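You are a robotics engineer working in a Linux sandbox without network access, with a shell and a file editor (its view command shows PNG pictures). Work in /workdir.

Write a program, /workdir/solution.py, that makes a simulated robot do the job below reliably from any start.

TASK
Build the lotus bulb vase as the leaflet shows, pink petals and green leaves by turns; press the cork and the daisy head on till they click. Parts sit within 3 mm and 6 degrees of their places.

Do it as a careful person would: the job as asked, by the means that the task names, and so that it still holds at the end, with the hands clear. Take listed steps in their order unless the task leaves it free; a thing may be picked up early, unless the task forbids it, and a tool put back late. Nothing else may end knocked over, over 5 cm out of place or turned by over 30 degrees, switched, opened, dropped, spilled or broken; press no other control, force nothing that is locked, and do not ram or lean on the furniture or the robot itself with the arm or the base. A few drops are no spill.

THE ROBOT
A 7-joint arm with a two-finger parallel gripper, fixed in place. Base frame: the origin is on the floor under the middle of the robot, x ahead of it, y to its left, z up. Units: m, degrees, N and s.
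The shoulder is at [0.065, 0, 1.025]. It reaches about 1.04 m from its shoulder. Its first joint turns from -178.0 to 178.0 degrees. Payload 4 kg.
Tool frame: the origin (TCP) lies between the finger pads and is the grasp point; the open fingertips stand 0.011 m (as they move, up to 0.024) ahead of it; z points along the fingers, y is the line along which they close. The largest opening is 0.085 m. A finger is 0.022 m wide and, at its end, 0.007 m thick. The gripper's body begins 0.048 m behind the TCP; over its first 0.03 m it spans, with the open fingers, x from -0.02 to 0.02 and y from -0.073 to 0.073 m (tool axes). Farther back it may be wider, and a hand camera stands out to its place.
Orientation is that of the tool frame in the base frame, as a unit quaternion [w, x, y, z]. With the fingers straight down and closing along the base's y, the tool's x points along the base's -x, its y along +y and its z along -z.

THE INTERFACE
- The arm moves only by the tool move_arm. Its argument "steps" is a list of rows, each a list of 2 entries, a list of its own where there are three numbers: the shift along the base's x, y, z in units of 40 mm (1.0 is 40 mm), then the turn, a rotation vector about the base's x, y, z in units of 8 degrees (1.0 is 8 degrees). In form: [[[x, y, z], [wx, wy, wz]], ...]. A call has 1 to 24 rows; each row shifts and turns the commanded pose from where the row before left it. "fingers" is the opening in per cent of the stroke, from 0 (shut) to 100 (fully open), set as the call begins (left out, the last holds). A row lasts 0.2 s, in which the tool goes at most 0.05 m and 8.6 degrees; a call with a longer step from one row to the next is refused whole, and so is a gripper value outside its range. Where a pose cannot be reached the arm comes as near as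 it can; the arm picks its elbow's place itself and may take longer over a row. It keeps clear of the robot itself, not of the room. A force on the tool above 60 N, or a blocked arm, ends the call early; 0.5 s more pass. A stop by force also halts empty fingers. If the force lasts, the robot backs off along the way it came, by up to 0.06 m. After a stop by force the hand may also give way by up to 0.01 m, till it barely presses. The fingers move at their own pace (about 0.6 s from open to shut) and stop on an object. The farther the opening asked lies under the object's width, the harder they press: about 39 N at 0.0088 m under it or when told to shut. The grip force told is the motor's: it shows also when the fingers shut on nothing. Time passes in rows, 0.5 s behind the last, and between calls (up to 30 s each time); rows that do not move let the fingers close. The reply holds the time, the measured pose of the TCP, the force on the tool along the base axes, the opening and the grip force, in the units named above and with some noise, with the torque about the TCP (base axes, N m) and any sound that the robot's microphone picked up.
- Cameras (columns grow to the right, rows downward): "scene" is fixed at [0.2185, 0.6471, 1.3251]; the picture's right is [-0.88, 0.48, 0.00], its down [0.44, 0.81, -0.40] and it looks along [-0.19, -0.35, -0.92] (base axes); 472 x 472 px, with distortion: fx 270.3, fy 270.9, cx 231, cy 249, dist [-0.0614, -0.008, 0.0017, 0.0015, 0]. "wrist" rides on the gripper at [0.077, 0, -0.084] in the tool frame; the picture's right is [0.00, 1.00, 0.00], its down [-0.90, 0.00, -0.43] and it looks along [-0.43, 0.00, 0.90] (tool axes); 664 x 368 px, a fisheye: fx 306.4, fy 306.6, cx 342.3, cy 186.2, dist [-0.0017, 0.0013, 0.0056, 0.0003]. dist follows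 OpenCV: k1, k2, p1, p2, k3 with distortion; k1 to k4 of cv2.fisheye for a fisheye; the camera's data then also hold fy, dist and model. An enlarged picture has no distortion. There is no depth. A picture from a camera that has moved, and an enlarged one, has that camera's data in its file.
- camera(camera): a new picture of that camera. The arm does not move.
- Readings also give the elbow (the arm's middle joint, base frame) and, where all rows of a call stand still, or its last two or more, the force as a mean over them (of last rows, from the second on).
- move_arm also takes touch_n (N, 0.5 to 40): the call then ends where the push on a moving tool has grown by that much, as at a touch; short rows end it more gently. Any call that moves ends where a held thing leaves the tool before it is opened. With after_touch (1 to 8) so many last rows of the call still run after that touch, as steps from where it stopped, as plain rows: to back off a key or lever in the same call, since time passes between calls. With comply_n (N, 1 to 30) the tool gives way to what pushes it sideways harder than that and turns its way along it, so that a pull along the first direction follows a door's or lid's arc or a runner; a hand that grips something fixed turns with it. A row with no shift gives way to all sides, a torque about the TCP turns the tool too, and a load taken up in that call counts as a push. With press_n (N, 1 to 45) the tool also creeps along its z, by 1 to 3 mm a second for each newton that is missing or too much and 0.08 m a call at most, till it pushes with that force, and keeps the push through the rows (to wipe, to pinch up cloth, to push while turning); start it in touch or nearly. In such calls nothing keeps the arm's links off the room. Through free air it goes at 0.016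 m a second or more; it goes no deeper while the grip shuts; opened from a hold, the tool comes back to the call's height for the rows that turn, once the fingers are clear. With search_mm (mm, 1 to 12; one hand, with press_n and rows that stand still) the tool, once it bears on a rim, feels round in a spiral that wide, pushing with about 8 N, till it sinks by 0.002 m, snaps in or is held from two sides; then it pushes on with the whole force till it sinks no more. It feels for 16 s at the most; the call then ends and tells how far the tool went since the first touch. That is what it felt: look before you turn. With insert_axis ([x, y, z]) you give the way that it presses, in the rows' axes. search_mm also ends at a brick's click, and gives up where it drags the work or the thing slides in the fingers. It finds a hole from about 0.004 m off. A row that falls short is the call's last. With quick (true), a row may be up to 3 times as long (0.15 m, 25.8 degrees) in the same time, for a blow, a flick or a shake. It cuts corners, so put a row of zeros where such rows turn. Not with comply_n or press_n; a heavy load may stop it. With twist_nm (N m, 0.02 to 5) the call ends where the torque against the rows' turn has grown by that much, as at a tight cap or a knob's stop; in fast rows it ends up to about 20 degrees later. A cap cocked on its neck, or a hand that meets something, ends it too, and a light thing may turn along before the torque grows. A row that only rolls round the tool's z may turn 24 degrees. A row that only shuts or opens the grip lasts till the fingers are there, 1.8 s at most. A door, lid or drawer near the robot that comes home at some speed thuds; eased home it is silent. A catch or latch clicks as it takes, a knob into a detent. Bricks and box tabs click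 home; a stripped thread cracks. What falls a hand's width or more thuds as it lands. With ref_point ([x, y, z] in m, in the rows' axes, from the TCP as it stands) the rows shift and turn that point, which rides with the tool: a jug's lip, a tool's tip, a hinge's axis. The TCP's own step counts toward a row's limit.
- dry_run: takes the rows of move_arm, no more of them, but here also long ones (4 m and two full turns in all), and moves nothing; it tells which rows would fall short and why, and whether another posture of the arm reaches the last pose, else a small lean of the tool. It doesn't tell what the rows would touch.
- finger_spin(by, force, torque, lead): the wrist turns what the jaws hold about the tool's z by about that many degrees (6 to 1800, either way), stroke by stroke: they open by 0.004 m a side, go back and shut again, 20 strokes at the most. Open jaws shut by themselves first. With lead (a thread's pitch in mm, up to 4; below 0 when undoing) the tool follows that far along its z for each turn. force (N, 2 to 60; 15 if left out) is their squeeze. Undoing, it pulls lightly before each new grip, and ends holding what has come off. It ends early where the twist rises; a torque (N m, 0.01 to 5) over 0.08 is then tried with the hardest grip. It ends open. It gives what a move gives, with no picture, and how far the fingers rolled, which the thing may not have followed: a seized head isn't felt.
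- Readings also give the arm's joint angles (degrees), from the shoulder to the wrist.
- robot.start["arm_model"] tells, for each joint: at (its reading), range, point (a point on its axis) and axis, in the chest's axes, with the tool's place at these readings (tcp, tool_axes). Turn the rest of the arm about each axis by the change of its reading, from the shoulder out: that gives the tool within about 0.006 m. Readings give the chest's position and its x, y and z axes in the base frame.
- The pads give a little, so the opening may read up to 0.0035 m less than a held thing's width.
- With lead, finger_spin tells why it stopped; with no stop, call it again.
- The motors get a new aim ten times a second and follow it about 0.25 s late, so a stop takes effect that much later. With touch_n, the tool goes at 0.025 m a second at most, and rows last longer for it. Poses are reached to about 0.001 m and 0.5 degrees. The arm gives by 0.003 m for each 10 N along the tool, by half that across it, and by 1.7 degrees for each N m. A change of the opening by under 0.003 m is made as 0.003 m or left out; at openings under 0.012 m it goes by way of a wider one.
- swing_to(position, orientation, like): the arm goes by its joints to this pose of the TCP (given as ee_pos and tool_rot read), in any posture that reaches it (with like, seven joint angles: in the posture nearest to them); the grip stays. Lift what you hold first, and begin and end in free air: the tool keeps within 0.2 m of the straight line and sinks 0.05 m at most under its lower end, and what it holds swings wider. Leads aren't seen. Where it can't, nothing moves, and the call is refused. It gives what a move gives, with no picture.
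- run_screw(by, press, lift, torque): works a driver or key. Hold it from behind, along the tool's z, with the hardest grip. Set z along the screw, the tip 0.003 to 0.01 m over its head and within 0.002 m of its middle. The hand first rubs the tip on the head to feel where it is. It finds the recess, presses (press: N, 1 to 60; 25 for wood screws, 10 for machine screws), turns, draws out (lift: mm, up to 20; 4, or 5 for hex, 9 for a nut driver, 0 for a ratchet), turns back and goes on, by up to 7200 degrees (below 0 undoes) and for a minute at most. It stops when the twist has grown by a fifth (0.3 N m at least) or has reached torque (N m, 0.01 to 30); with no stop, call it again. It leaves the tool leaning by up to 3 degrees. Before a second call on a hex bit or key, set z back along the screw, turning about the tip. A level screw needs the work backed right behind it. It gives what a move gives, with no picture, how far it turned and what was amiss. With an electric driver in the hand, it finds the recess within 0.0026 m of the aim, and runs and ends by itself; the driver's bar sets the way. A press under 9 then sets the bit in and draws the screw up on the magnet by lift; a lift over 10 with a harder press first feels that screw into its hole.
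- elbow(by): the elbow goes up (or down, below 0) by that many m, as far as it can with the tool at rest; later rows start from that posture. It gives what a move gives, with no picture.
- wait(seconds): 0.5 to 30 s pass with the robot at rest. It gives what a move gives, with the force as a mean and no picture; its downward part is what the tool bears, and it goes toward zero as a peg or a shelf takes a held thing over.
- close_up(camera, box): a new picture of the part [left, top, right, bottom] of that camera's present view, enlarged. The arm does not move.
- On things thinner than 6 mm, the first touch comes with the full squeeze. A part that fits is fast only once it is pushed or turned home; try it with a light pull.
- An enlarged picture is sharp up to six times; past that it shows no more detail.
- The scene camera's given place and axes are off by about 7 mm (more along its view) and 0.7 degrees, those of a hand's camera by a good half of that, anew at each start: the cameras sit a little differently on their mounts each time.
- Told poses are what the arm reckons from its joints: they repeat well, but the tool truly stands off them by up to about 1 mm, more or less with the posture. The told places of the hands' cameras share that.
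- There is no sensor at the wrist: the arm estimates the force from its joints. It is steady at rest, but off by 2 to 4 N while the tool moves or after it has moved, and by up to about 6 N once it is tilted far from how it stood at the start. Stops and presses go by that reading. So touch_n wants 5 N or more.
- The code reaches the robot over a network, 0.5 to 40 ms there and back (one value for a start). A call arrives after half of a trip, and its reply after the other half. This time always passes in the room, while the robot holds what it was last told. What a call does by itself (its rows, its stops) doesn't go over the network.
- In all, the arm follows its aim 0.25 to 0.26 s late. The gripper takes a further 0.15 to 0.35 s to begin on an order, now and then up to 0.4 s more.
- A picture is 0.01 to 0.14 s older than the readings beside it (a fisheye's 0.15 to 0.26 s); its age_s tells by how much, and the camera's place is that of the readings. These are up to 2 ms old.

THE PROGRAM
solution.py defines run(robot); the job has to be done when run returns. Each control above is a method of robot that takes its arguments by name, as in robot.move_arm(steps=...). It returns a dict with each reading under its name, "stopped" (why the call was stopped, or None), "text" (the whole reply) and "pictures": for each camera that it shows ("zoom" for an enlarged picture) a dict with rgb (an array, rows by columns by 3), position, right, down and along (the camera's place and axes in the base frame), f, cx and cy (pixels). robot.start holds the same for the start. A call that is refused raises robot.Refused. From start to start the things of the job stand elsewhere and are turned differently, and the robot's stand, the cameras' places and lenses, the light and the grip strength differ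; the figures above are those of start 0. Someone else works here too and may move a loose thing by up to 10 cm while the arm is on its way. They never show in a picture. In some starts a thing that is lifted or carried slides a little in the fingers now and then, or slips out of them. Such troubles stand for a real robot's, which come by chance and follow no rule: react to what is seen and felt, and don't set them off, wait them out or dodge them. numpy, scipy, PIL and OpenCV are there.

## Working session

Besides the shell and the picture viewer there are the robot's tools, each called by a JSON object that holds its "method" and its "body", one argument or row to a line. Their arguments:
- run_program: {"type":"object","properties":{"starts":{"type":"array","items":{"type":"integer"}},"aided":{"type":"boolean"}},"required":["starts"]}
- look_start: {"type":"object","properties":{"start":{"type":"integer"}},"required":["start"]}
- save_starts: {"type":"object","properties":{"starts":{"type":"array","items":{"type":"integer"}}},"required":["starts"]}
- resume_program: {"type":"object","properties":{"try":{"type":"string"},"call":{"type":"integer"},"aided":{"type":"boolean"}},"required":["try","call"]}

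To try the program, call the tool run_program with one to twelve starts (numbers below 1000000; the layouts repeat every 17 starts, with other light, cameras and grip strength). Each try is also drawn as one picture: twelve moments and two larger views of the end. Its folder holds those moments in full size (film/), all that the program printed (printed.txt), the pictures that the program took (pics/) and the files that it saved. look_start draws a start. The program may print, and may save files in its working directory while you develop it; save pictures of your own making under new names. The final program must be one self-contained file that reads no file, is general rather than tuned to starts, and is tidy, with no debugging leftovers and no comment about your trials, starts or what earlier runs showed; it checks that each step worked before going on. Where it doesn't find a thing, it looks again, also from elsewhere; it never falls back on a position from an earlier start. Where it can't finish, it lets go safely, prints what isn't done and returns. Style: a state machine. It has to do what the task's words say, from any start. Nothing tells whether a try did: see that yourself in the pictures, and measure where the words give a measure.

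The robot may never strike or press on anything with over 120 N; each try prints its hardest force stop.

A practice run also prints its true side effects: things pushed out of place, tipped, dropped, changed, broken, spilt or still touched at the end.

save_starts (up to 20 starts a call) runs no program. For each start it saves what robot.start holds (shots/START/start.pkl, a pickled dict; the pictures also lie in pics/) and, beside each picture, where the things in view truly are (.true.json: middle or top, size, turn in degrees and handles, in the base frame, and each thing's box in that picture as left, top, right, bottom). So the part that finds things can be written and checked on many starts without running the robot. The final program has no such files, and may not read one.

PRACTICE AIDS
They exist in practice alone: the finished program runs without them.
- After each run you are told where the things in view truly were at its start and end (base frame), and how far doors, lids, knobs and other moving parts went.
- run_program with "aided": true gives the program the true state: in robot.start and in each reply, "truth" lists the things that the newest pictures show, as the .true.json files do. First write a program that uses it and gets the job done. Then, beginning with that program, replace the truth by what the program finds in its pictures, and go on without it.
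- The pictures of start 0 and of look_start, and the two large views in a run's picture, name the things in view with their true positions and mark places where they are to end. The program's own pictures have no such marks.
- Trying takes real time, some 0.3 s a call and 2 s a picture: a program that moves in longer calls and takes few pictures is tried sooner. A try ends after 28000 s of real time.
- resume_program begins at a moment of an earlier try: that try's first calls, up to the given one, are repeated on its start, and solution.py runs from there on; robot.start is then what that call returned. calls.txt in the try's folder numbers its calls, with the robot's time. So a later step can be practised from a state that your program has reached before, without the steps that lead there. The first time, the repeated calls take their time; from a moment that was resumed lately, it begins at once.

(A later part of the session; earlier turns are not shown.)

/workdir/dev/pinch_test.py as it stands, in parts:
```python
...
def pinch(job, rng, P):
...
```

```bash
cd /workdir && for d in runs/067_start*; do echo == $d; cat $d/pinch.txt 2>/dev/null | cut -c1-200; done | head -220
```

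```text
== runs/067_start102
leaf slip0 z760 slant=-12 sink=7 under=4.5 pre=24 at=24 F=13.0 roll=-0.1 dy=0.3 w=17.7 gf=23.8 F2=11.8
leaf lift z760 slant=-33 sink=7 under=2 pre=21.5 at=33 F=14.1 roll=-0.2 dy=0.0 w=15.2 gf=11.6 F2=13.7
leaf lost z760 slant=33 sink=3 under=9 pre=21.5 at=24
leaf ok z760 slant=12 sink=7 under=4.5 pre=21.5 at=24 F=10.4 roll=0.1 dy=-0.3 w=17.7 gf=26.4 F2=12.3
leaf slip1 z760 slant=-33 sink=3 under=9 pre=24 at=24 F=6.0 roll=-0.0 dy=0.4 w=17.7 gf=52.3 F2=8.6
leaf miss z760 slant=-25 sink=11 under=2 pre=24 at=33 F=21.6 roll=-0.3 dy=2.7 w=16.4 gf=0.1 F2=3.3
leaf slip1 z760 slant=-12 sink=11 under=4.5 pre=24 at=24 F=21.6 roll=0.1 dy=0.4 w=17.7 gf=21.0 F2=18.4
leaf noplan z780 slant=12 sink=3 under=2 pre=24 at=24
leaf noplan z780 slant=-18 sink=7 under=2 pre=21.5 at=24
leaf noplan z780 slant=25 sink=3 under=2 pre=24 at=33
leaf noplan z780 slant=18 sink=3 under=9 pre=21.5 at=33
leaf noplan z780 slant=33 sink=11 under=9 pre=24 at=24
leaf noplan z780 slant=-18 sink=11 under=9 pre=21.5 at=24
leaf noplan z780 slant=-25 sink=3 under=4.5 pre=21.5 at=24
leaf noplan z780 slant=12 sink=11 under=2 pre=21.5 at=24
leaf noplan z780 slant=33 sink=7 under=4.5 pre=21.5 at=33
leaf noplan z780 slant=25 sink=11 under=2 pre=21.5 at=33
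leaf noplan z780 slant=33 sink=7 under=4.5 pre=24 at=24
leaf noplan z780 slant=-18 sink=3 under=2 pre=24 at=24
leaf noplan z780 slant=18 sink=7 under=4.5 pre=21.5 at=24
leaf noplan z780 slant=-25 sink=3 under=2 pre=21.5 at=33
leaf noplan z780 slant=-12 sink=7 under=4.5 pre=21.5 at=24
leaf noplan z780 slant=-33 sink=11 under=4.5 pre=24 at=33
leaf noplan z780 slant=-12 sink=11 under=4.5 pre=24 at=24
leaf noplan z780 slant=-25 sink=7 under=2 pre=21.5 at=24
leaf noplan z780 slant=25 sink=3 under=9 pre=21.5 at=24
leaf noplan z780 slant=-25 sink=7 under=2 pre=21.5 at=33
leaf noplan z780 slant=12 sink=11 under=9 pre=24 at=33
leaf noplan z780 slant=33 sink=3 under=2 pre=21.5 at=24
leaf noplan z780 slant=-33 sink=11 under=2 pre=21.5 at=33
== runs/067_start125
petal ok z760 slant=-12 sink=11 under=4.5 pre=21.5 at=36 F=21.9 roll=-0.0 dy=-0.3 w=17.5 gf=19.3 F2=21.6
petal ok z760 slant=-18 sink=3 under=2 pre=24 at=44 F=2.8 roll=-0.0 dy=-0.1 w=17.5 gf=17.2 F2=5.6
petal ok z760 slant=-25 sink=3 under=2 pre=21.5 at=36 F=3.0 roll=-0.0 dy=0.2 w=17.5 gf=17.4 F2=3.7
petal slip1 z760 slant=25 sink=11 under=4.5 pre=24 at=36 F=22.1 roll=-0.1 dy=0.0 w=18.1 gf=22.0 F2=23.7
petal noplan z760 slant=-33 sink=11 under=9 pre=24 at=44
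petal noplan z760 slant=18 sink=3 under=9 pre=21.5 at=36
petal noplan z760 slant=12 sink=7 under=2 pre=21.5 at=36
petal noplan z760 slant=-12 sink=7 under=2 pre=21.5 at=36
petal miss z760 slant=12 sink=11 under=4.5 pre=24 at=44 F=19.2 roll=-1.2 dy=2.7 w=13.5 gf=0.4 F2=19.6
petal noplan z760 slant=18 sink=7 under=4.5 pre=24 at=36
petal miss z760 slant=12 sink=7 under=4.5 pre=24 at=44 F=12.2 roll=-0.8 dy=1.5 w=14.0 gf=1.1 F2=10.8
petal noplan z760 slant=18 sink=3 under=9 pre=21.5 at=44
petal noplan z760 slant=-33 sink=3 under=9 pre=21.5 at=36
petal noplan z760 slant=-25 sink=7 under=2 pre=24 at=44
petal noplan z760 slant=25 sink=11 under=2 pre=21.5 at=36
petal noplan z760 slant=-12 sink=11 under=2 pre=21.5 at=36
petal noplan z760 slant=33 sink=11 under=4.5 pre=24 at=36
petal noplan z760 slant=-18 sink=11 under=2 pre=21.5 at=36
petal noplan z760 slant=-33 sink=7 under=9 pre=24 at=36
petal noplan z760 slant=25 sink=11 under=2 pre=21.5 at=36
petal noplan z760 slant=25 sink=7 under=9 pre=24 at=44
petal noplan z760 slant=-25 sink=11 under=9 pre=24 at=44
petal noplan z760 slant=18 sink=3 under=9 pre=24 at=44
petal noplan z760 slant=12 sink=7 under=4.5 pre=24 at=44
petal noplan z760 slant=-33 sink=3 under=9 pre=21.5 at=44
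petal noplan z760 slant=12 sink=7 under=9 pre=24 at=44
petal noplan z760 slant=33 sink=3 under=4.5 pre=21.5 at=36
petal noplan z760 slant=-12 sink=3 under=9 pre=24 at=36
petal noplan z760 slant=12 sink=7 under=2 pre=24 at=44
petal noplan z760 slant=33 sink=7 under=9 pre=24 at=44
== runs/067_start201
leaf slip0 z760 slant=-12 sink=3 under=9 pre=21.5 at=24 F=2.7 roll=-0.1 dy=0.1 w=17.7 gf=50.0 F2=2.3
leaf noplan z760 slant=25 sink=11 under=9 pre=21.5 at=33
leaf noplan z760 slant=-33 sink=3 under=9 pre=24 at=33
leaf noplan z760 slant=-33 sink=11 under=9 pre=21.5 at=33
leaf noplan z760 slant=-12 sink=7 under=4.5 pre=24 at=24
leaf noplan z760 slant=25 sink=11 under=2 pre=21.5 at=24
leaf noplan z760 slant=25 sink=11 under=9 pre=24 at=33
leaf noplan z760 slant=18 sink=7 under=2 pre=21.5 at=24
leaf noplan z760 slant=18 sink=7 under=2 pre=21.5 at=33
leaf noplan z760 slant=-25 sink=11 under=2 pre=24 at=24
leaf noplan z760 slant=-12 sink=7 under=9 pre=21.5 at=24
leaf noplan z760 slant=18 sink=3 under=2 pre=24 at=33
leaf noplan z760 slant=18 sink=7 under=2 pre=24 at=24
leaf noplan z760 slant=12 sink=11 under=2 pre=24 at=33
leaf noplan z760 slant=-25 sink=3 under=9 pre=24 at=33
leaf noplan z760 slant=33 sink=11 under=2 pre=24 at=24
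leaf noplan z760 slant=-18 sink=11 under=9 pre=24 at=33
leaf noplan z760 slant=-12 sink=3 under=2 pre=24 at=24
leaf noplan z760 slant=25 sink=7 under=9 pre=24 at=33
leaf noplan z760 slant=-33 sink=3 under=9 pre=21.5 at=33
leaf noplan z760 slant=-18 sink=7 under=4.5 pre=21.5 at=24
leaf noplan z760 slant=18 sink=7 under=4.5 pre=24 at=33
leaf noplan z760 slant=18 sink=3 under=9 pre=24 at=24
leaf noplan z760 slant=18 sink=7 under=9 pre=21.5 at=33
leaf noplan z760 slant=-25 sink=7 under=9 pre=21.5 at=24
leaf noplan z760 slant=-33 sink=3 under=4.5 pre=24 at=33
leaf noplan z760 slant=-25 sink=3 under=4.5 pre=21.5 at=33
leaf noplan z760 slant=25 sink=7 under=4.5 pre=21.5 at=33
leaf noplan z760 slant=33 sink=3 under=4.5 pre=21.5 at=24
leaf noplan z760 slant=12 sink=7 under=2 pre=21.5 at=33
== runs/067_start204
petal noplan z759 slant=-18 sink=11 under=9 pre=24 at=44
petal noplan z759 slant=33 sink=7 under=2 pre=21.5 at=44
petal noplan z759 slant=-12 sink=11 under=4.5 pre=21.5 at=36
petal noplan z759 slant=25 sink=3 under=4.5 pre=21.5 at=44
petal noplan z759 slant=33 sink=7 under=4.5 pre=21.5 at=44
petal noplan z759 slant=25 sink=3 under=9 pre=24 at=44
petal noplan z759 slant=33 sink=7 under=2 pre=24 at=36
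petal noplan z759 slant=-18 sink=7 under=4.5 pre=21.5 at=44
petal noplan z759 slant=-18 sink=7 under=9 pre=24 at=36
petal noplan z759 slant=25 sink=7 under=9 pre=21.5 at=44
petal noplan z759 slant=-12 sink=11 under=4.5 pre=24 at=36
petal noplan z759 slant=12 sink=11 under=9 pre=21.5 at=44
petal noplan z759 slant=-25 sink=7 under=2 pre=21.5 at=36
petal noplan z759 slant=-18 sink=11 under=2 pre=24 at=44
petal noplan z759 slant=25 sink=11 under=9 pre=21.5 at=36
petal noplan z759 slant=18 sink=11 under=4.5 pre=21.5 at=36
petal noplan z759 slant=33 sink=3 under=4.5 pre=21.5 at=36
petal noplan z759 slant=33 sink=7 under=2 pre=21.5 at=44
petal noplan z759 slant=33 sink=3 under=2 pre=24 at=36
petal noplan z759 slant=-18 sink=11 under=4.5 pre=21.5 at=44
petal noplan z759 slant=-25 sink=11 under=2 pre=21.5 at=44
petal noplan z759 slant=-33 sink=11 under=2 pre=24 at=36
petal noplan z759 slant=-18 sink=11 under=9 pre=24 at=36
petal noplan z759 slant=33 sink=3 under=9 pre=21.5 at=44
petal noplan z759 slant=-18 sink=11 under=4.5 pre=24 at=36
petal noplan z759 slant=-25 sink=7 under=9 pre=21.5 at=36
petal noplan z759 slant=-25 sink=7 under=4.5 pre=24 at=36
petal noplan z759 slant=12 sink=11 under=2 pre=24 at=36
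petal noplan z759 slant=-33 sink=7 under=4.5 pre=21.5 at=44
petal noplan z759 slant=33 sink=3 under=2 pre=21.5 at=44
== runs/067_start207
petal ok z760 slant=33 sink=11 under=2 pre=24 at=44 F=18.2 roll=-0.1 dy=-1.0 w=17.8 gf=19.5 F2=17.7
petal ok z760 slant=-12 sink=11 under=4.5 pre=21.5 at=36 F=18.8 roll=-0.2 dy=-0.3 w=17.5 gf=21.1 F2=15.3
petal ok z760 slant=-12 sink=11 under=4.5 pre=24 at=44 F=18.2 roll=0.2 dy=-0.4 w=17.5 gf=20.3 F2=16.8
petal ok z760 slant=18 sink=11 under=2 pre=24 at=44 F=19.4 roll=0.0 dy=-0.4 w=17.5 gf=18.4 F2=0.2
petal ok z760 slant=-33 sink=3 under=4.5 pre=24 at=36 F=1.0 roll=0.0 dy=-0.5 w=17.8 gf=25.5 F2=1.6
petal ok z760 slant=25 sink=7 under=2 pre=24 at=36 F=9.9 roll=0.1 dy=-0.1 w=17.5 gf=19.2 F2=8.8
petal ok z760 slant=-25 sink=7 under=4.5 pre=21.5 at=44 F=11.1 roll=0.1 dy=-0.4 w=17.5 gf=26.8 F2=9.7
petal ok z760 slant=-12 sink=3 under=4.5 pre=24 at=36 F=2.1 roll=0.0 dy=-0.4 w=17.5 gf=20.3 F2=2.8
petal ok z760 slant=12 sink=11 under=2 pre=24 at=36 F=18.4 roll=-0.1 dy=-0.6 w=17.5 gf=18.6 F2=-1.0
petal ok z760 slant=-18 sink=3 under=2 pre=24 at=36 F=2.6 roll=0.0 dy=-0.4 w=17.5 gf=13.7 F2=1.7
petal ok z760 slant=12 sink=7 under=4.5 pre=21.5 at=36 F=10.5 roll=-0.0 dy=-0.2 w=17.5 gf=25.4 F2=8.5
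petal ok z760 slant=33 sink=11 under=2 pre=24 at=36 F=17.4 roll=-0.2 dy=-0.3 w=17.8 gf=18.6 F2=17.1
petal ok z760 slant=-25 sink=3 under=2 pre=24 at=36 F=1.1 roll=0.1 dy=-0.1 w=17.5 gf=17.3 F2=2.1
petal ok z760 slant=-25 sink=7 under=9 pre=21.5 at=36 F=10.2 roll=0.3 dy=-0.7 w=17.1 gf=59.7 F2=9.0
petal ok z760 slant=-18 sink=11 under=9 pre=21.5 at=36 F=17.7 roll=-0.0 dy=-0.2 w=17.5 gf=57.3 F2=16.0
petal ok z760 slant=-33 sink=11 under=9 pre=21.5 at=36 F=19.0 roll=0.0 dy=0.2 w=17.8 gf=51.2 F2=17.5
petal ok z760 slant=-18 sink=11 under=4.5 pre=24 at=36 F=18.0 roll=0.0 dy=-0.3 w=17.8 gf=25.4 F2=16.6
petal ok z760 slant=-12 sink=3 under=4.5 pre=21.5 at=44 F=3.3 roll=0.3 dy=-0.1 w=17.5 gf=24.9 F2=2.7
petal ok z760 slant=-18 sink=11 under=9 pre=24 at=36 F=17.8 roll=0.2 dy=-0.5 w=17.5 gf=56.3 F2=16.6
petal ok z760 slant=-12 sink=7 under=9 pre=21.5 at=36 F=10.9 roll=0.1 dy=-0.3 w=17.1 gf=60.7 F2=9.5
petal ok z760 slant=33 sink=11 under=4.5 pre=21.5 at=44 F=18.8 roll=-0.1 dy=0.1 w=17.8 gf=25.5 F2=17.7
petal ok z760 slant=12 sink=11 under=2 pre=21.5 at=36 F=15.0 roll=-0.2 dy=-0.9 w=17.5 gf=18.2 F2=13.2
petal ok z760 slant=-33 sink=7 under=9 pre=24 at=36 F=9.9 roll=0.1 dy=0.1 w=17.8 gf=45.7 F2=9.9
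petal ok z760 slant=25 sink=11 under=9 pre=24 at=36 F=16.5 roll=0.1 dy=-0.4 w=17.5 gf=53.4 F2=16.2
petal ok z760 slant=12 sink=3 under=9 pre=24 at=44 F=0.5 roll=-0.0 dy=-0.2 w=17.1 gf=55.5 F2=1.4
petal ok z760 slant=-18 sink=11 under=9 pre=21.5 at=36 F=16.3 roll=-0.1 dy=-0.8 w=17.5 gf=59.2 F2=16.7
petal lift z760 slant=-18 sink=3 under=2 pre=21.5 at=44 F=2.7 roll=-0.1 dy=-0.3 w=17.5 gf=16.8 F2=3.7
petal ok z760 slant=12 sink=7 under=9 pre=24 at=36 F=10.4 roll=0.0 dy=-0.8 w=17.1 gf=67.3 F2=9.0
petal ok z760 slant=18 sink=11 under=4.5 pre=21.5 at=44 F=18.5 roll=0.1 dy=-0.5 w=17.5 gf=20.7 F2=16.8
petal ok z760 slant=-33 sink=3 under=4.5 pre=24 at=44 F=1.6 roll=0.1 dy=0.7 w=17.5 gf=25.8 F2=1.1
== runs/067_start210
petal ok z760 slant=-18 sink=3 under=9 pre=21.5 at=44 F=4.0 roll=-0.5 dy=0.1 w=17.6 gf=37.0 F2=4.5
petal ok z760 slant=33 sink=7 under=2 pre=24 at=44 F=12.0 roll=-0.1 dy=-0.5 w=17.9 gf=21.2 F2=11.3
petal ok z760 slant=-33 sink=3 under=2 pre=21.5 at=36 F=2.9 roll=-0.3 dy=0.1 w=17.9 gf=16.3 F2=5.0
petal ok z760 slant=33 sink=11 under=9 pre=24 at=36 F=19.9 roll=0.0 dy=-0.4 w=17.9 gf=42.6 F2=20.1
petal ok z760 slant=33 sink=7 under=2 pre=21.5 at=44 F=10.9 roll=0.1 dy=-0.2 w=17.9 gf=19.5 F2=10.9
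petal slip1 z760 slant=-25 sink=11 under=9 pre=24 at=36 F=23.7 roll=0.0 dy=-0.0 w=17.6 gf=46.6 F2=24.1
petal noplan z760 slant=25 sink=11 under=2 pre=21.5 at=36
petal noplan z760 slant=25 sink=3 under=4.5 pre=21.5 at=44
petal noplan z760 slant=-25 sink=11 under=2 pre=24 at=36
petal noplan z760 slant=-25 sink=3 under=9 pre=24 at=36
petal noplan z760 slant=25 sink=7 under=9 pre=21.5 at=44
petal noplan z760 slant=12 sink=3 under=9 pre=21.5 at=44
petal noplan z760 slant=25 sink=11 under=2 pre=24 at=44
petal noplan z760 slant=-25 sink=11 under=9 pre=24 at=44
petal noplan z760 slant=-33 sink=3 under=2 pre=24 at=36
petal noplan z760 slant=25 sink=3 under=9 pre=24 at=36
petal noplan z760 slant=18 sink=3 under=2 pre=24 at=44
petal noplan z760 slant=-12 sink=7 under=2 pre=21.5 at=36
petal noplan z760 slant=-18 sink=3 under=4.5 pre=21.5 at=36
petal noplan z760 slant=-33 sink=11 under=2 pre=24 at=44
petal noplan z760 slant=-12 sink=3 under=9 pre=24 at=36
petal noplan z760 slant=12 sink=3 under=4.5 pre=21.5 at=36
petal noplan z760 slant=-25 sink=7 under=4.5 pre=24 at=36
petal noplan z760 slant=18 sink=7 under=9 pre=24 at=44
petal noplan z760 slant=-12 sink=3 under=2 pre=21.5 at=36
petal noplan z760 slant=12 sink=3 under=9 pre=24 at=36
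petal noplan z760 slant=-25 sink=11 under=4.5 pre=24 at=44
petal noplan z760 slant=33 sink=11 under=2 pre=24 at=36
petal noplan z760 slant=33 sink=7 under=4.5 pre=24 at=44
petal noplan z760 slant=25 sink=7 under=4.5 pre=21.5 at=36
== runs/067_start67
petal miss z760 slant=33 sink=7 under=9 pre=21.5 at=44 F=10.6 roll=-0.5 dy=0.5 w=9.1 gf=0.0 F2=8.9
petal ok z760 slant=-33 sink=11 under=9 pre=24 at=44 F=20.4 roll=0.0 dy=0.5 w=17.8 gf=29.9 F2=21.3
petal ok z760 slant=-25 sink=11 under=2 pre=24 at=44 F=18.2 roll=0.0 dy=0.1 w=17.8 gf=12.4 F2=19.3
petal ok z760 slant=-25 sink=3 under=4.5 pre=24 at=44 F=0.1 roll=-0.1 dy=0.2 w=17.5 gf=15.9 F2=3.2
petal ok z760 slant=-33 sink=3 under=4.5 pre=24 at=36 F=1.4 roll=-0.0 dy=-0.3 w=17.8 gf=16.7 F2=3.7
petal ok z760 slant=25 sink=3 under=4.5 pre=21.5 at=36 F=1.3 roll=-0.3 dy=0.0 w=17.5 gf=16.4 F2=2.6
petal ok z760 slant=25 sink=3 under=4.5 pre=24 at=44 F=1.6 roll=0.1 dy=-0.1 w=17.5 gf=15.9 F2=3.5
petal slip0 z760 slant=33 sink=7 under=4.5 pre=24 at=36 F=10.0 roll=0.2 dy=0.8 w=17.8 gf=16.6 F2=11.0
petal ok z760 slant=-25 sink=3 under=9 pre=21.5 at=44 F=1.6 roll=-0.3 dy=0.3 w=17.5 gf=28.0 F2=2.4
petal ok z760 slant=12 sink=3 under=9 pre=24 at=44 F=3.0 roll=0.4 dy=-0.1 w=17.5 gf=32.0 F2=3.7
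petal ok z760 slant=-25 sink=11 under=2 pre=24 at=36 F=19.3 roll=-0.2 dy=-0.1 w=17.8 gf=17.2 F2=18.3
petal ok z760 slant=33 sink=11 under=9 pre=21.5 at=36 F=18.6 roll=0.0 dy=-0.2 w=17.8 gf=31.9 F2=19.5
petal lift z760 slant=-18 sink=3 under=2 pre=24 at=36 F=2.3 roll=0.1 dy=-0.7 w=17.5 gf=43.0 F2=2.4
petal ok z760 slant=33 sink=3 under=2 pre=21.5 at=44 F=3.1 roll=-0.1 dy=-0.1 w=17.8 gf=16.3 F2=5.2
petal ok z760 slant=25 sink=11 under=9 pre=24 at=36 F=16.7 roll=-0.1 dy=-0.2 w=17.5 gf=41.0 F2=17.9
petal lift z760 slant=-18 sink=3 under=2 pre=24 at=44 F=1.8 roll=-0.1 dy=-0.8 w=17.5 gf=25.0 F2=2.6
petal ok z760 slant=-12 sink=3 under=9 pre=21.5 at=36 F=1.4 roll=-0.1 dy=-0.2 w=17.5 gf=31.2 F2=2.6
petal ok z760 slant=-18 sink=7 under=9 pre=24 at=36 F=10.2 roll=0.2 dy=-0.3 w=17.5 gf=42.7 F2=8.3
petal slip0 z760 slant=-12 sink=11 under=4.5 pre=21.5 at=36 F=18.8 roll=-0.2 dy=-0.0 w=17.5 gf=17.1 F2=17.2
petal noplan z760 slant=12 sink=11 under=9 pre=24 at=44
petal noplan z760 slant=-25 sink=11 under=2 pre=24 at=44
petal noplan z760 slant=33 sink=3 under=2 pre=21.5 at=36
petal noplan z760 slant=-25 sink=7 under=4.5 pre=24 at=44
petal noplan z760 slant=25 sink=11 under=2 pre=21.5 at=36
petal noplan z760 slant=12 sink=7 under=2 pre=24 at=44
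petal noplan z760 slant=-33 sink=11 under=2 pre=24 at=44
petal noplan z760 slant=-33 sink=7 under=9 pre=24 at=44
petal noplan z760 slant=33 sink=3 under=9 pre=21.5 at=36
petal noplan z760 slant=12 sink=3 under=2 pre=21.5 at=36
petal noplan z760 slant=18 sink=11 under=9 pre=21.5 at=44
== runs/067_start89
petal miss z760 slant=33 sink=7 under=9 pre=24 at=36 F=11.7 roll=-0.1 dy=-0.1 w=8.7 gf=1.5 F2=9.9
petal ok z760 slant=-33 sink=3 under=2 pre=21.5 at=44 F=1.5 roll=0.2 dy=0.6 w=18.0 gf=18.8 F2=4.2
```

```bash
cd /workdir && cat runs/067_start*/pinch.txt | grep -v noplan | awk '{print $1,$2}' | sort | uniq -c; grep -v noplan runs/067_start89/pinch.txt; python3 - <<'E'
import glob,collections
rows=[]
for f in glob.glob('runs/067_start*/pinch.txt'):
    for l in open(f):
        w=l.split()
        if w[1] in('noplan','lost','moved','met','setback'):continue
        d=dict(x.split('=') for x in w[3:]); d['res']=w[1]; d['name']=w[0]; d['f']=f
        rows.append(d)
for k in('name','slant','sink','under','pre','at'):
    c=collections.defaultdict(lambda:collections.Counter())
    for r in rows:c[r[k]][r['res']]+=1
    print(k)
    for v in sorted(c):print('  ',v,dict(c[v]))
E
```

```text
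      1 leaf lift
      1 leaf lost
      1 leaf miss
      1 leaf ok
      2 leaf slip0
      2 leaf slip1
      3 petal lift
      2 petal lost
      5 petal miss
      1 petal moved
     60 petal ok
      2 petal slip0
      4 petal slip1
petal miss z760 slant=33 sink=7 under=9 pre=24 at=36 F=11.7 roll=-0.1 dy=-0.1 w=8.7 gf=1.5 F2=9.9
petal ok z760 slant=-33 sink=3 under=2 pre=21.5 at=44 F=1.5 roll=0.2 dy=0.6 w=18.0 gf=18.8 F2=4.2
petal ok z760 slant=-25 sink=7 under=2 pre=21.5 at=36 F=8.2 roll=0.0 dy=0.0 w=17.7 gf=18.0 F2=8.4
petal ok z760 slant=25 sink=7 under=4.5 pre=24 at=44 F=9.6 roll=0.0 dy=-0.0 w=17.7 gf=18.3 F2=8.7
petal slip1 z760 slant=-33 sink=3 under=9 pre=24 at=44 F=0.6 roll=0.1 dy=-0.2 w=17.7 gf=27.4 F2=0.8
petal ok z760 slant=33 sink=11 under=2 pre=21.5 at=36 F=9.1 roll=-0.4 dy=0.9 w=18.0 gf=8.4 F2=10.1
petal ok z760 slant=12 sink=11 under=4.5 pre=24 at=36 F=11.6 roll=-0.5 dy=2.0 w=18.0 gf=18.3 F2=12.9
petal miss z760 slant=33 sink=3 under=2 pre=21.5 at=44 F=0.1 roll=0.1 dy=-0.4 w=16.1 gf=0.2 F2=0.1
petal moved z760 slant=12 sink=11 under=4.5 pre=21.5 at=44
petal lost z760 slant=-12 sink=7 under=2 pre=21.5 at=36
petal ok z760 slant=18 sink=7 under=4.5 pre=21.5 at=44 F=-0.4 roll=-0.0 dy=-0.2 w=18.0 gf=18.9 F2=-0.3
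petal ok z760 slant=33 sink=3 under=9 pre=24 at=36 F=0.3 roll=0.0 dy=-0.5 w=18.0 gf=32.6 F2=0.5
petal ok z760 slant=33 sink=7 under=2 pre=21.5 at=44 F=-0.2 roll=0.2 dy=0.3 w=18.0 gf=17.4 F2=-0.1
petal lost z760 slant=33 sink=3 under=2 pre=24 at=36
petal ok z760 slant=25 sink=7 under=9 pre=21.5 at=44 F=8.6 roll=-0.0 dy=0.6 w=17.7 gf=37.4 F2=8.0
petal slip1 z760 slant=18 sink=7 under=9 pre=21.5 at=36 F=8.7 roll=-0.1 dy=-0.4 w=17.7 gf=34.2 F2=8.1
name
   leaf {'slip0': 2, 'lift': 1, 'ok': 1, 'slip1': 2, 'miss': 1}
   petal {'ok': 60, 'slip1': 4, 'miss': 5, 'slip0': 2, 'lift': 3}
slant
   -12 {'slip0': 3, 'ok': 7, 'slip1': 1}
   -18 {'ok': 8, 'lift': 3}
   -25 {'slip1': 1, 'ok': 9, 'miss': 1}
   -33 {'ok': 8, 'slip1': 2, 'lift': 1}
   12 {'ok': 8, 'miss': 2}
   18 {'ok': 3, 'slip1': 1}
   25 {'ok': 7, 'slip1': 1}
   33 {'ok': 11, 'miss': 3, 'slip0': 1}
sink
   11 {'ok': 24, 'slip1': 3, 'slip0': 1, 'miss': 2}
   3 {'slip0': 1, 'ok': 21, 'lift': 3, 'slip1': 2, 'miss': 1}
   7 {'ok': 16, 'miss': 3, 'slip0': 2, 'slip1': 1, 'lift': 1}
under
   2 {'ok': 20, 'lift': 4, 'miss': 2}
   4.5 {'ok': 20, 'slip0': 3, 'slip1': 2, 'miss': 2}
   9 {'slip0': 1, 'ok': 21, 'slip1': 4, 'miss': 2}
pre
   21.5 {'slip0': 2, 'ok': 29, 'miss': 2, 'slip1': 1, 'lift': 2}
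   24 {'ok': 32, 'slip1': 5, 'slip0': 2, 'lift': 2, 'miss': 4}
at
   24 {'slip0': 2, 'ok': 1, 'slip1': 2}
   33 {'lift': 1, 'miss': 1}
   36 {'ok': 35, 'slip1': 3, 'slip0': 2, 'lift': 1, 'miss': 1}
   44 {'ok': 25, 'miss': 4, 'lift': 2, 'slip1': 1}
```

```bash
cd /workdir && wc -l src/*.py && cat src/70_job.py
```

```text
   161 src/10_geometry.py
   166 src/20_arm.py
   217 src/30_camera.py
   346 src/40_shapes.py
   148 src/50_scene.py
   262 src/55_finder.py
   253 src/60_planner.py
   242 src/65_lookout.py
   505 src/70_job.py
  2300 total


# --------------------------------------------------------------------------------------- job

# What a part is fitted to, its seats in that thing's frame, how far it slides in, how far short of the seat it may
# be let go, how far aside it is held so that the camera sees past it, whether it clicks, and the push (N) that gets it on.
Fitting = namedtuple("Fitting", "base seats entry spare aside clicks force", defaults=[0.0, 0.0, False, 0.0])

FITTINGS = {
    "large ring": Fitting("disc", [frame(origin=4 * MM * UP)], 8 * MM, spare=0.5 * MM),
    "bulb": Fitting("disc", [frame(origin=-2 * MM * UP)], 10 * MM),
    "small ring": Fitting("bulb", [frame(origin=79.5 * MM * UP)], 34 * MM, spare=0.7 * MM),
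    "cork": Fitting("bulb", [frame(origin=100 * MM * UP)], 10 * MM, spare=MM, aside=0.015, clicks=True),
    "petal": Fitting("disc", DISC.seats[0::2], Disc.SLOT_DEPTH),
    "leaf": Fitting("disc", DISC.seats[1::2], Disc.SLOT_DEPTH),
    "stem": Fitting("cork", [frame(origin=4 * MM * UP)], 18 * MM),
    "daisy": Fitting("stem", [frame(origin=70 * MM * UP)], 8 * MM, spare=3 * MM, aside=0.03, clicks=True, force=35.0),
}


class Job:
    """The state machine.  Each state is a method that returns the next state, or None at the end.

    survey -> choose -> (locate) -> approach -> grasp -> carry -> insert -> (straighten) -> release -> check -> accept -> choose

    `accept` first sends a part that has not clicked to `press`, and a leaning daisy to `centre`.  A part that can't be
    fitted as it lies is taken to a stopover (`set_down`), and from there taken anew.  After a setback `recover` goes on
    with find_base, drag, back_out (-> put_down) or stand_back, and with give_up when its patience is used up.
    """
    HOVER, RIM, SQUEEZE, PRESS, PATIENCE = 14 * MM, 2.3 * MM, 9 * MM, 53.0, 30
    OFFSETS = np.array(list(product(np.linspace(-3.6, 3.6, 25), repeat=2))) * MM
    NUDGES = np.r_[1.5 * heading(np.arange(0, 360, 60)), 3 * heading(np.arange(0, 360, 30))] * MM

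    def __init__(self, robot):
        self.arm = Arm(robot)
        self.camera, self.scene = Camera(self.arm), Scene(table=self.arm.pose[2, 3] - 0.2)
        self.planner = Planner(self.arm, self.camera, self.scene)
        self.lookout = Lookout(self.planner)
        self.seated, self.once_seated = {}, set()
        self.setbacks, self.back_outs, self.centrings = Counter(), 0, 0
        self.part = self.plan = self.held = self.shoved = None

    # ---- what is where

    @property
    def fitting(self):
        return FITTINGS[self.part.name]

    def waiting(self):
        return [part for part in self.scene.parts if part not in self.seated]

    def free_seats(self, name):
        fitting = FITTINGS[name]
        base = next(thing for thing in [self.scene.disc] + self.scene.parts if thing.name == fitting.base)
        taken = [berth.seat for part, berth in self.seated.items() if part.name == name]
        return [Berth(base, local, fitting.entry, fitting.spare, seat) for seat, local in enumerate(fitting.seats)
                if seat not in taken and base.pose is not None]

    def in_turn(self, state):
        """This state, unless an earlier part has to be fitted again first."""
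        return state if self.waiting()[0].name == self.part.name else self.choose

    def stopovers(self):
        return (self.planner.stick_stands if isinstance(self.part.shape, Stick) else self.planner.resting_places)(self.part)

    def nearest_seat(self, pose):
        return min(self.free_seats(self.part.name), key=lambda berth: length(origin(berth.pose) - origin(pose)))

    def in_seat(self):
        """Whether the part sits in a seat; one that has to click may still stand a little proud."""
        seat, pose = self.nearest_seat(self.part.pose).pose, self.part.pose
        distance, angle = gap(self.part.shape.twin(seat, pose), pose)
        return distance < (7 * MM if self.fitting.clicks else 3 * MM) and angle < 6.5

    def sag(self):
        """How far the daisy's boss stands aside from the cork's axis."""
        stem = self.nearest_seat(self.part.pose).base
        return (self.part.shape.middle(self.part.pose) - origin(self.seated[stem].pose)) * [1, 1, 0]

    @staticmethod
    def likely_poses(shape, seat):
        """The ways in which a part may sit in its seat: sticks and the stem have play, and lean."""
        if isinstance(shape, Stick):
            return [seat @ frame(turn([1, 0, 0], lean)) for lean in (-3, 3)]
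        if shape not in (STEM, DAISY):
            return [seat]
        foot = inverse(FITTINGS["daisy"].seats[0]) if shape is DAISY else frame()
        return [seat] + [seat @ foot @ frame(turn(heading(way), 2.5)) @ inverse(foot) for way in range(0, 360, 60)]

    def move_along(self, thing, pose):
        """Gives a thing a new pose, and with it everything that is fitted to it."""
        for part, berth in self.seated.items():
            if berth.base is thing:
                self.move_along(part, pose @ inverse(thing.pose) @ part.pose)
        thing.pose = pose

    def unseat(self, part):
        """Takes a part, and all that was fitted to it, off the list of what is done."""
        for other in [other for other, berth in self.seated.items() if berth.base is part]:
            self.unseat(other)
        del self.seated[part]
        part.forget()

    def measure_seated(self, part):
        guesses, slack = [part.pose], (0.5, 0.5, 0.5, 0.3, 0.3, 0.1)
        if part.shape is BULB:
            guesses += [shifted(part.pose, nudge) for nudge in self.NUDGES]
        if part.shape is STEM:
            guesses, slack = guesses + self.likely_poses(STEM, self.seated[part].pose), (0.3, 0.3, 0.3, 2, 2, 0.1)
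        seen = self.lookout.measure(part, guesses, slack)
        return Sighting(seen.merit, seen.pose)

    def sight(self, berth):
        """Measures the things that carry a berth from the lowest up, as far as they are in view; the highest has to show."""
        stack, missing = [berth.base] * (berth.base is not self.scene.ground), []
        while stack and stack[0] in self.seated:
            stack.insert(0, self.seated[stack[0]].base)
        for base in stack:
            if base not in self.seated:
                seen = self.lookout.measure_base(base, origin(base.pose if base is self.scene.disc else berth.pose))
            elif self.lookout.in_view(base) > 0.2:
                seen = self.measure_seated(base)
            else:
                continue
            missing = [] if seen.merit > 0.4 else missing + [base]
            if not missing:
                self.move_along(base, seen.pose)
        if missing and missing[0] in self.seated and self.back_outs:
            self.unseat(missing[0])
            raise Setback(f"the {missing[0].name} has come out")
        if missing:
            self.shoved = stack[0]
            raise Shoved(f"the {missing[0].name} is not where it was")

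    def target(self):
        return self.part.shape.twin(self.plan.berth.pose, self.plan.release @ self.held)

    def hand_for(self, short, aside=(0, 0)):
        """The hand's pose that holds the part this far short of its berth."""
        return shifted(self.target() @ frame(origin=[*aside, 0]), short * self.plan.berth.way_out) @ inverse(self.held)

    def hover(self):
        """The hand's pose over the berth, just high enough for the camera to see all of the held part."""
        hands = [self.hand_for(self.plan.berth.entry + self.HOVER + higher) for higher in (0, 0.02, 0.04, 0.06)]
        hands = [shifted(hand, -self.fitting.aside * unit(hand[:3, 0] * [1, 1, 0])) for hand in hands]
        screen, points = self.scene.screen(self.part), place(self.held, self.part.shape.balls[:, :3])
        return min(hands, key=lambda hand: (self.arm.ease(hand) < 0, screen(place(hand, points), origin(hand @ self.camera.mount)).sum()))

    def offset(self):
        """Where the held part is, seen from its berth."""
        return origin(inverse(self.target()) @ self.arm.pose @ self.held)

    def holding(self):
        return self.held is not None and self.arm.opening > self.plan.grip.width - self.SQUEEZE + 2.5 * MM

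    def hold_on(self):
        if not self.holding():
            raise Setback(f"the {self.part.name} slipped out")

    def replan(self, seats):
        """Chooses anew where to take the held part."""
        self.plan = self.planner.plan(self.part, seats, self.stopovers, Grip(inverse(self.held), self.plan.grip.width, 0.0))

    def bring(self, hand):
        if self.holding():
            self.planner.travel(hand, (self.part,), place_balls(self.held, self.part.shape.balls))
        else:
            self.planner.travel(hand)

    # ---- states

    def survey(self):
        arm = self.arm
        arm.unfold(self.lookout.perch(azimuth(origin(arm.pose) - arm.shoulder)))
        arm.raise_elbow()
        self.lookout.survey()
        return self.choose

    def choose(self):
        waiting = self.waiting()
        if not waiting:
            return self.leave
        alike = [part for part in waiting if part.name == waiting[0].name]
        self.part = min(alike, key=lambda part: (self.setbacks[part] // 10, part.last is None, part.pose is None))
        self.arm.clicked = self.part in self.once_seated
        return self.approach if self.part.pose is not None else self.locate

    def locate(self):
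        """Looks for the part where it may be; one that was lost over its seat may have fallen in."""
        part, leads = self.part, []
        if part.last is not None:
            seat, leads = self.nearest_seat(part.last).pose, [[part.last]]
            if length((origin(seat) - origin(part.last))[:2]) < 0.045:
                spun = [seat @ yawed(angle) for angle in part.shape.spins[1:]]
                leads.insert(0, self.likely_poses(part.shape, seat) + spun + [part.last])
        self.lookout.search(part, leads)
        return self.accept if self.in_seat() else self.choose

    def approach(self):
        part, planner = self.part, self.planner
        for _ in range(4):
            plan = planner.plan(part, self.free_seats(part.name), self.stopovers)
            planner.set_fingers(plan.opening)
            planner.travel(along(plan.hand, -planner.BACK_OFF))
            if not self.lookout.confirm(part):
                planner.failed.append(plan.hand)
                raise Setback(f"the {part.name} is not where it was")
            hand = part.shape.twin(part.pose, plan.hand @ inverse(plan.grip.hand)) @ plan.grip.hand
            distance, angle = gap(hand, plan.hand)
            if distance < 8 * MM and angle < 10 and np.isfinite(planner.effort(hand[None], (plan.opening,), (part,), least=-MM)[0]):
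                self.plan = plan._replace(hand=hand)
                return self.grasp
        raise Setback(f"the {part.name} looks different each time")

    def grasp(self):
        arm, part, hand, grip = self.arm, self.part, self.plan.hand, self.plan.grip
        arm.follow([along(hand, -0.035), along(hand, -0.022)], step=0.01)
        arm.follow([along(hand, -3 * MM)], step=4 * MM, touch_n=7)
        if not arm.stopped:
            arm.settle(along(hand, -3 * MM), -axis_of(hand), 0.5 * MM)
            arm.follow([hand], step=1.5 * MM, touch_n=7)
        if gap(arm.pose, hand)[0] > 2 * MM:
            self.planner.failed.append(hand)
            raise Setback(f"the fingers met something on the way to the {part.name}")
        if grip.sink.any():
            arm.follow([hand @ frame(origin=grip.sink)], step=1.5 * MM)
        arm.grip(grip.width - self.SQUEEZE)
        if abs(arm.opening - grip.width + MM) > 4 * MM:
            self.planner.failed.append(hand)
            raise Setback(f"the fingers missed the {part.name}")
        held = inverse(arm.pose) @ part.pose
        self.held = shifted(held, [0, -place(held, origin(grip.hand)[2] * UP)[1], 0])
        arm.clicked, self.back_outs = False, 0
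        self.once_seated.discard(part)
        way = axis_of(part.pose) if tilt_of(part.pose) < 30 else UP
        if not arm.follow([shifted(arm.aim, 0.024 * way)], step=4 * MM):
            raise Setback(f"the {part.name} did not come along")
        return self.carry

    def carry(self):
        arm, part, berth = self.arm, self.part, self.plan.berth
        self.hold_on()
        self.bring(self.hover())
        seen = self.lookout.measure_held(part, self.held)
        self.hold_on()
        if seen.score > Lookout.PRESENT:
            part.pose, self.held = seen.pose, inverse(arm.pose) @ seen.pose
        elif berth.entry:
            raise Setback(f"the {part.name} does not show in the fingers")
        self.sight(berth)
        if np.isinf(self.planner.effort(self.hand_for(berth.spare)[None], (arm.opening,), (part,), least=-2.5 * MM)[0]):
            raise Setback(f"the {part.name} has turned in the fingers")
        return self.insert if berth.entry else self.set_down

    def set_down(self):
        self.arm.follow([self.hand_for(9 * MM), self.hand_for(-MM)], step=1.5 * MM, touch_n=5)
        return self.release

    def insert(self):
        """Lowers the part into its berth; where it meets the rim, tries the likeliest spot that is left.

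        The stem tips away from a miss, so it gets only a few tries before it is looked at anew.
        """
        arm, berth, back = self.arm, self.plan.berth, self.plan.berth.way_out
        flat = isinstance(self.part.shape, Stick)
        spread = np.array([0.6 if flat else 1.0, 1.0]) * MM
        uphill = -unit(self.target()[2, :2]) * MM * (tilt_of(berth.pose) > 15)
        chances = (1 + length(self.OFFSETS / spread) ** 2 / 4) ** -2.5
        for _ in range(2 if berth.base.shape is STEM else 5 if uphill.any() else 8):
            aside = self.OFFSETS[chances.argmax()] - 0.4 * uphill
            above = self.hand_for(berth.entry + 2 * MM, aside)
            if arm.follow([shifted(above, 3.9 * MM * back), above], step=1.5 * MM, touch_n=9):
                arm.settle(above, back, 0.25 * MM, origin(self.held))
            self.hold_on()
            if arm.stopped:
                raise Setback(f"the {self.part.name} touched too early")
            touches = self.feel_in(aside, uphill)
            if arm.clicked or self.offset()[2] < berth.spare + (4.5 * MM if flat else 2.5 * MM):
                return self.straighten if berth.base.shape is STEM else self.release
            for touch in touches:
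                miss = (self.OFFSETS - touch[:2]) * spread / MM ** 2
                chances *= 1 - 0.9 * np.exp(-length(miss / 0.65) ** 2)
            if self.offset()[2] < berth.entry - self.RIM:
                chances *= np.exp(-length(miss) ** 2)
            arm.follow([shifted(arm.aim, (berth.entry + 4 * MM - self.offset()[2]) * back)], step=2 * MM)
        raise Setback(f"the {self.part.name} does not go in")

    def lower(self, aside, force):
        """Lowers the part over a spot until it touches; returns where it then is."""
        self.arm.follow([self.hand_for(min(self.plan.berth.spare, MM) - 2.5 * MM, aside)], step=MM, touch_n=force)
        self.hold_on()
        return self.offset()

    def try_again(self, force, by=(0, 0), rock=0.0):
        """Lowers the part once more, after a step aside or after rocking it about its foot."""
        foot = frame(origin=3 * MM * UP)
        aside = self.offset()[:2] + by
        self.held = self.held @ foot @ frame(turn([1, 0, 0], rock)) @ inverse(foot)
        self.arm.follow([self.hand_for(self.offset()[2], aside)])
        return self.lower(aside, force)

    def feel_in(self, aside, uphill):
        """Works the part in at one spot; returns the places where it was held up.

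        On the low rim of a slanted slot it steps uphill till the high wall catches it.  A stick that jams is rocked.
        """
        berth, touches = self.plan.berth, [self.lower(aside, 5)]
        rim = berth.entry - self.RIM
        while uphill.any() and touches[-1][2] > rim and len(touches) < 4:
            touches.append(self.try_again(5, by=0.9 * uphill))
        if berth.spare + MM < touches[-1][2] < rim:
            touches.append(self.try_again(6))
        for rocks in ((2, 1.5, 1.5), (-4, -1.5, -1.5)) if isinstance(self.part.shape, Stick) else [[0]]:
            for rock in rocks:
                if not berth.spare + 2 * MM < touches[-1][2] < rim:
                    break
                touches.append(self.try_again(7, rock=rock))
                if touches[-1][2] > touches[-2][2] - 0.7 * MM:
                    break
        if self.fitting.force and not self.arm.clicked:
            self.arm.push(-berth.way_out, self.fitting.force, touches[-1][2] + 4 * MM)
            self.hold_on()
        return touches

    def straighten(self):
        """Stands the stem upright by the head that is now on it."""
        stem, short = self.plan.berth.base, self.offset()[2]
        stem.pose = level(stem.pose)
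        self.arm.follow([self.hand_for(short)], step=0.7 * MM)
        self.arm.follow([shifted(self.arm.aim, origin(self.hand_for(short)) - origin(self.arm.pose))], step=0.7 * MM)
        return self.release

    def release(self):
        self.let_go()
        if self.plan.berth.seat is None:
            self.part.pose = self.part.pose if self.plan.berth.entry else self.scene.laid(self.part.shape, self.part.pose)
            self.setbacks[self.part] += 1
            return self.in_turn(self.approach) if self.setbacks[self.part] <= self.PATIENCE else self.give_up
        return self.check

    def let_go(self):
        arm = self.arm
        if self.held is not None:
            self.part.pose, self.held = arm.pose @ self.held, None
        arm.grip(self.plan.grip.width + self.planner.LET_GO)
        arm.follow([along(arm.aim, -0.01)], step=4 * MM)
        arm.follow([along(arm.aim, 0.01 - self.planner.BACK_OFF)], step=0.012)

    def check(self):
        part, berth = self.part, self.nearest_seat(self.part.pose)
        self.arm.grip(self.plan.grip.width + 0.02)
        if not self.fitting.clicks:
            self.sight(berth)
        seats = self.likely_poses(part.shape, part.shape.twin(berth.pose, part.pose))
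        guesses = [along(seat, proud * MM) for proud in (0, 3, 6, 10) for seat in seats]
        seen = self.lookout.measure(part, guesses, (0.7, 0.7, 1.5, 2, 2, 3))
        part.pose = seen.pose
        if seen.score < Lookout.PRESENT or not self.in_seat():
            raise Setback(f"the {part.name} does not sit as it should")
        return self.accept

    def accept(self):
        if self.fitting.clicks and not self.arm.clicked:
            return self.press
        if self.part.shape is DAISY and length(self.sag()) > 2 * MM and self.centrings < 3:
            return self.centre
        self.seated[self.part] = self.nearest_seat(self.part.pose)
        self.once_seated.add(self.part)
        return self.choose

    def centre(self):
        """Stands a leaning daisy up: the fingers come together round the place where its boss ought to be."""
        arm, planner, grip, sag = self.arm, self.planner, DAISY.grips[0], self.sag()
        self.centrings += 1
        upright = shifted(level(self.part.pose), MM * UP - sag)
        hand = planner.easiest([upright @ yawed(azimuth(sag) + side) @ grip.hand for side in (-90, 90)], 0.035, (self.part,))
        planner.set_fingers(0.035)
        planner.travel(along(hand, -0.03))
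        arm.follow([along(hand, -0.012), hand], step=4 * MM)
        arm.settle(hand, UP, 0.3 * MM)
        arm.grip(grip.width + 4 * MM)
        arm.grip(grip.width + 0.5 * MM)
        self.let_go()
        return self.check

    def press(self):
        """Presses on the part's top with shut fingers."""
        arm, part, planner = self.arm, self.part, self.planner
        top = place(part.pose, part.shape.profile[-1, 1] * UP)
        hand = planner.easiest([hand_at(hand_turn(yaw), top, fingertip(0) + 3 * MM) for yaw in range(0, 360, 15)], 0)
        planner.travel(along(hand, -0.03))
        arm.grip(0)
        arm.follow([along(hand, -0.012), hand], step=4 * MM)
        arm.settle(hand, UP, 0.3 * MM, fingertip(0) * UP)
        arm.push(-UP, self.PRESS, 16 * MM)
        arm.follow([along(hand, -planner.BACK_OFF)], step=0.01)
        if not arm.clicked:
            raise Setback(f"the {part.name} did not click")
        return self.check

    def leave(self):
        if self.scene.disc.pose is not None:
            self.lookout.overview(azimuth(origin(self.scene.disc.pose) - self.arm.shoulder))

    # ---- setbacks

    def recover(self, state, trouble):
        print(f"Setback: {trouble}")
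        self.setbacks[self.part] += {Lost: 11, OutOfGrasp: 3}.get(type(trouble), 1)
        if state in (self.give_up, self.leave):
            return self.leave if state == self.give_up else None
        if self.setbacks[self.part] > self.PATIENCE:
            return self.give_up
        if self.part is None:
            return self.survey
        if isinstance(trouble, Shoved):
            return self.find_base
        if isinstance(trouble, OutOfGrasp) and not self.holding():
            return self.drag
        return self.back_out if self.holding() else self.stand_back

    def find_base(self):
        """Finds the shoved disc or board from both sides, past whatever the hand holds, and then measures it."""
        scene, base, shots = self.scene, self.shoved, []
        for aside in (-22, 22):
            self.bring(self.lookout.perch(azimuth(origin(scene.disc.pose) - self.arm.shoulder) + aside))
            self.arm.rest()
            shots.append(self.camera.wide())
        shown, pose = (spot_rim(shots, base.pose, 0.2) if base is scene.disc else
                       spot_boards(shots, scene, self.lookout.white)[scene.boards.index(base)])
        if shown < 0.45:
            raise Setback(f"the {base.name} does not show")
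        self.move_along(base, pose)
        shown, pose = self.lookout.measure_base(base, origin(base.pose))
        if shown > 0.4:
            self.move_along(base, pose)
        return self.back_out if self.holding() else self.stand_back

    def drag(self):
        """Drags the part into the open with the shut fingertips."""
        arm, part = self.arm, self.part
        start, end = self.planner.drag(part)
        self.planner.failed.append(start)
        self.planner.set_fingers(0)
        self.planner.travel(shifted(start, 0.015 * UP))
        arm.follow([shifted(start, -6 * MM * UP)], step=1.5 * MM, touch_n=5)
        pressed = shifted(arm.pose, -2.5 * MM * UP)
        arm.follow([pressed], step=1.5 * MM)
        arm.follow([shifted(pressed, origin(end) - origin(start))], step=3 * MM, touch_n=12)
        part.pose = shifted(part.pose, (origin(arm.pose) - origin(start)) * [1, 1, 0])
        arm.follow([shifted(arm.pose, 0.015 * UP)], step=4 * MM)
        return self.stand_back

    def back_out(self):
        """Draws the held part back, and chooses anew where to take it; later on, a stopover, where it is gripped anew."""
        pose = self.arm.pose @ self.held
        self.arm.follow([shifted(self.arm.aim, 0.012 * (axis_of(pose) if tilt_of(pose) < 30 else UP))], step=4 * MM)
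        self.planner.failed.append(self.plan.release)
        self.back_outs += 1
        if self.back_outs < 5:
            with suppress(OutOfGrasp):
                self.replan(self.free_seats(self.part.name) if self.back_outs < 3 else [])
                return self.carry
        return self.put_down

    def put_down(self):
        """Sets the held part down in a free spot, however it sits in the fingers."""
        self.bring(self.planner.landing(self.part, self.held))
        self.touch_down()
        return self.stand_back

    def touch_down(self):
        self.arm.follow([shifted(self.arm.aim, (self.scene.table - self.arm.aim[2, 3]) * UP)], step=2 * MM, touch_n=6)
        self.let_go()

    def stand_back(self):
        """Takes the empty hand out of the way, to look for the part again."""
        arm, part = self.arm, self.part
        if self.held is not None:
            part.pose, self.held = self.scene.dropped(part.shape, arm.pose @ self.held), None
        arm.grip(arm.opening + 8 * MM)
        arm.follow([along(arm.aim, -0.03)], step=0.006)
        arm.grip(max(arm.opening, 0.04))
        part.forget()
        return self.in_turn(self.locate)

    def give_up(self):
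        """Sets down what the hand still holds."""
        if self.holding():
            with suppress(Setback):
                self.bring(self.planner.landing(self.part, self.held))
            self.touch_down()
        return self.leave


def run(robot):
    job = Job(robot)
    state = job.survey
    while state is not None:
        try:
            state = state()
        except Exception as trouble:  # whatever goes wrong, the hand has to end clear and empty
            state = job.recover(state, trouble)
    missing = [part.name for part in job.waiting()]
    print("Not done: " + ", ".join(missing) + "." if missing else "The vase is built.")
```

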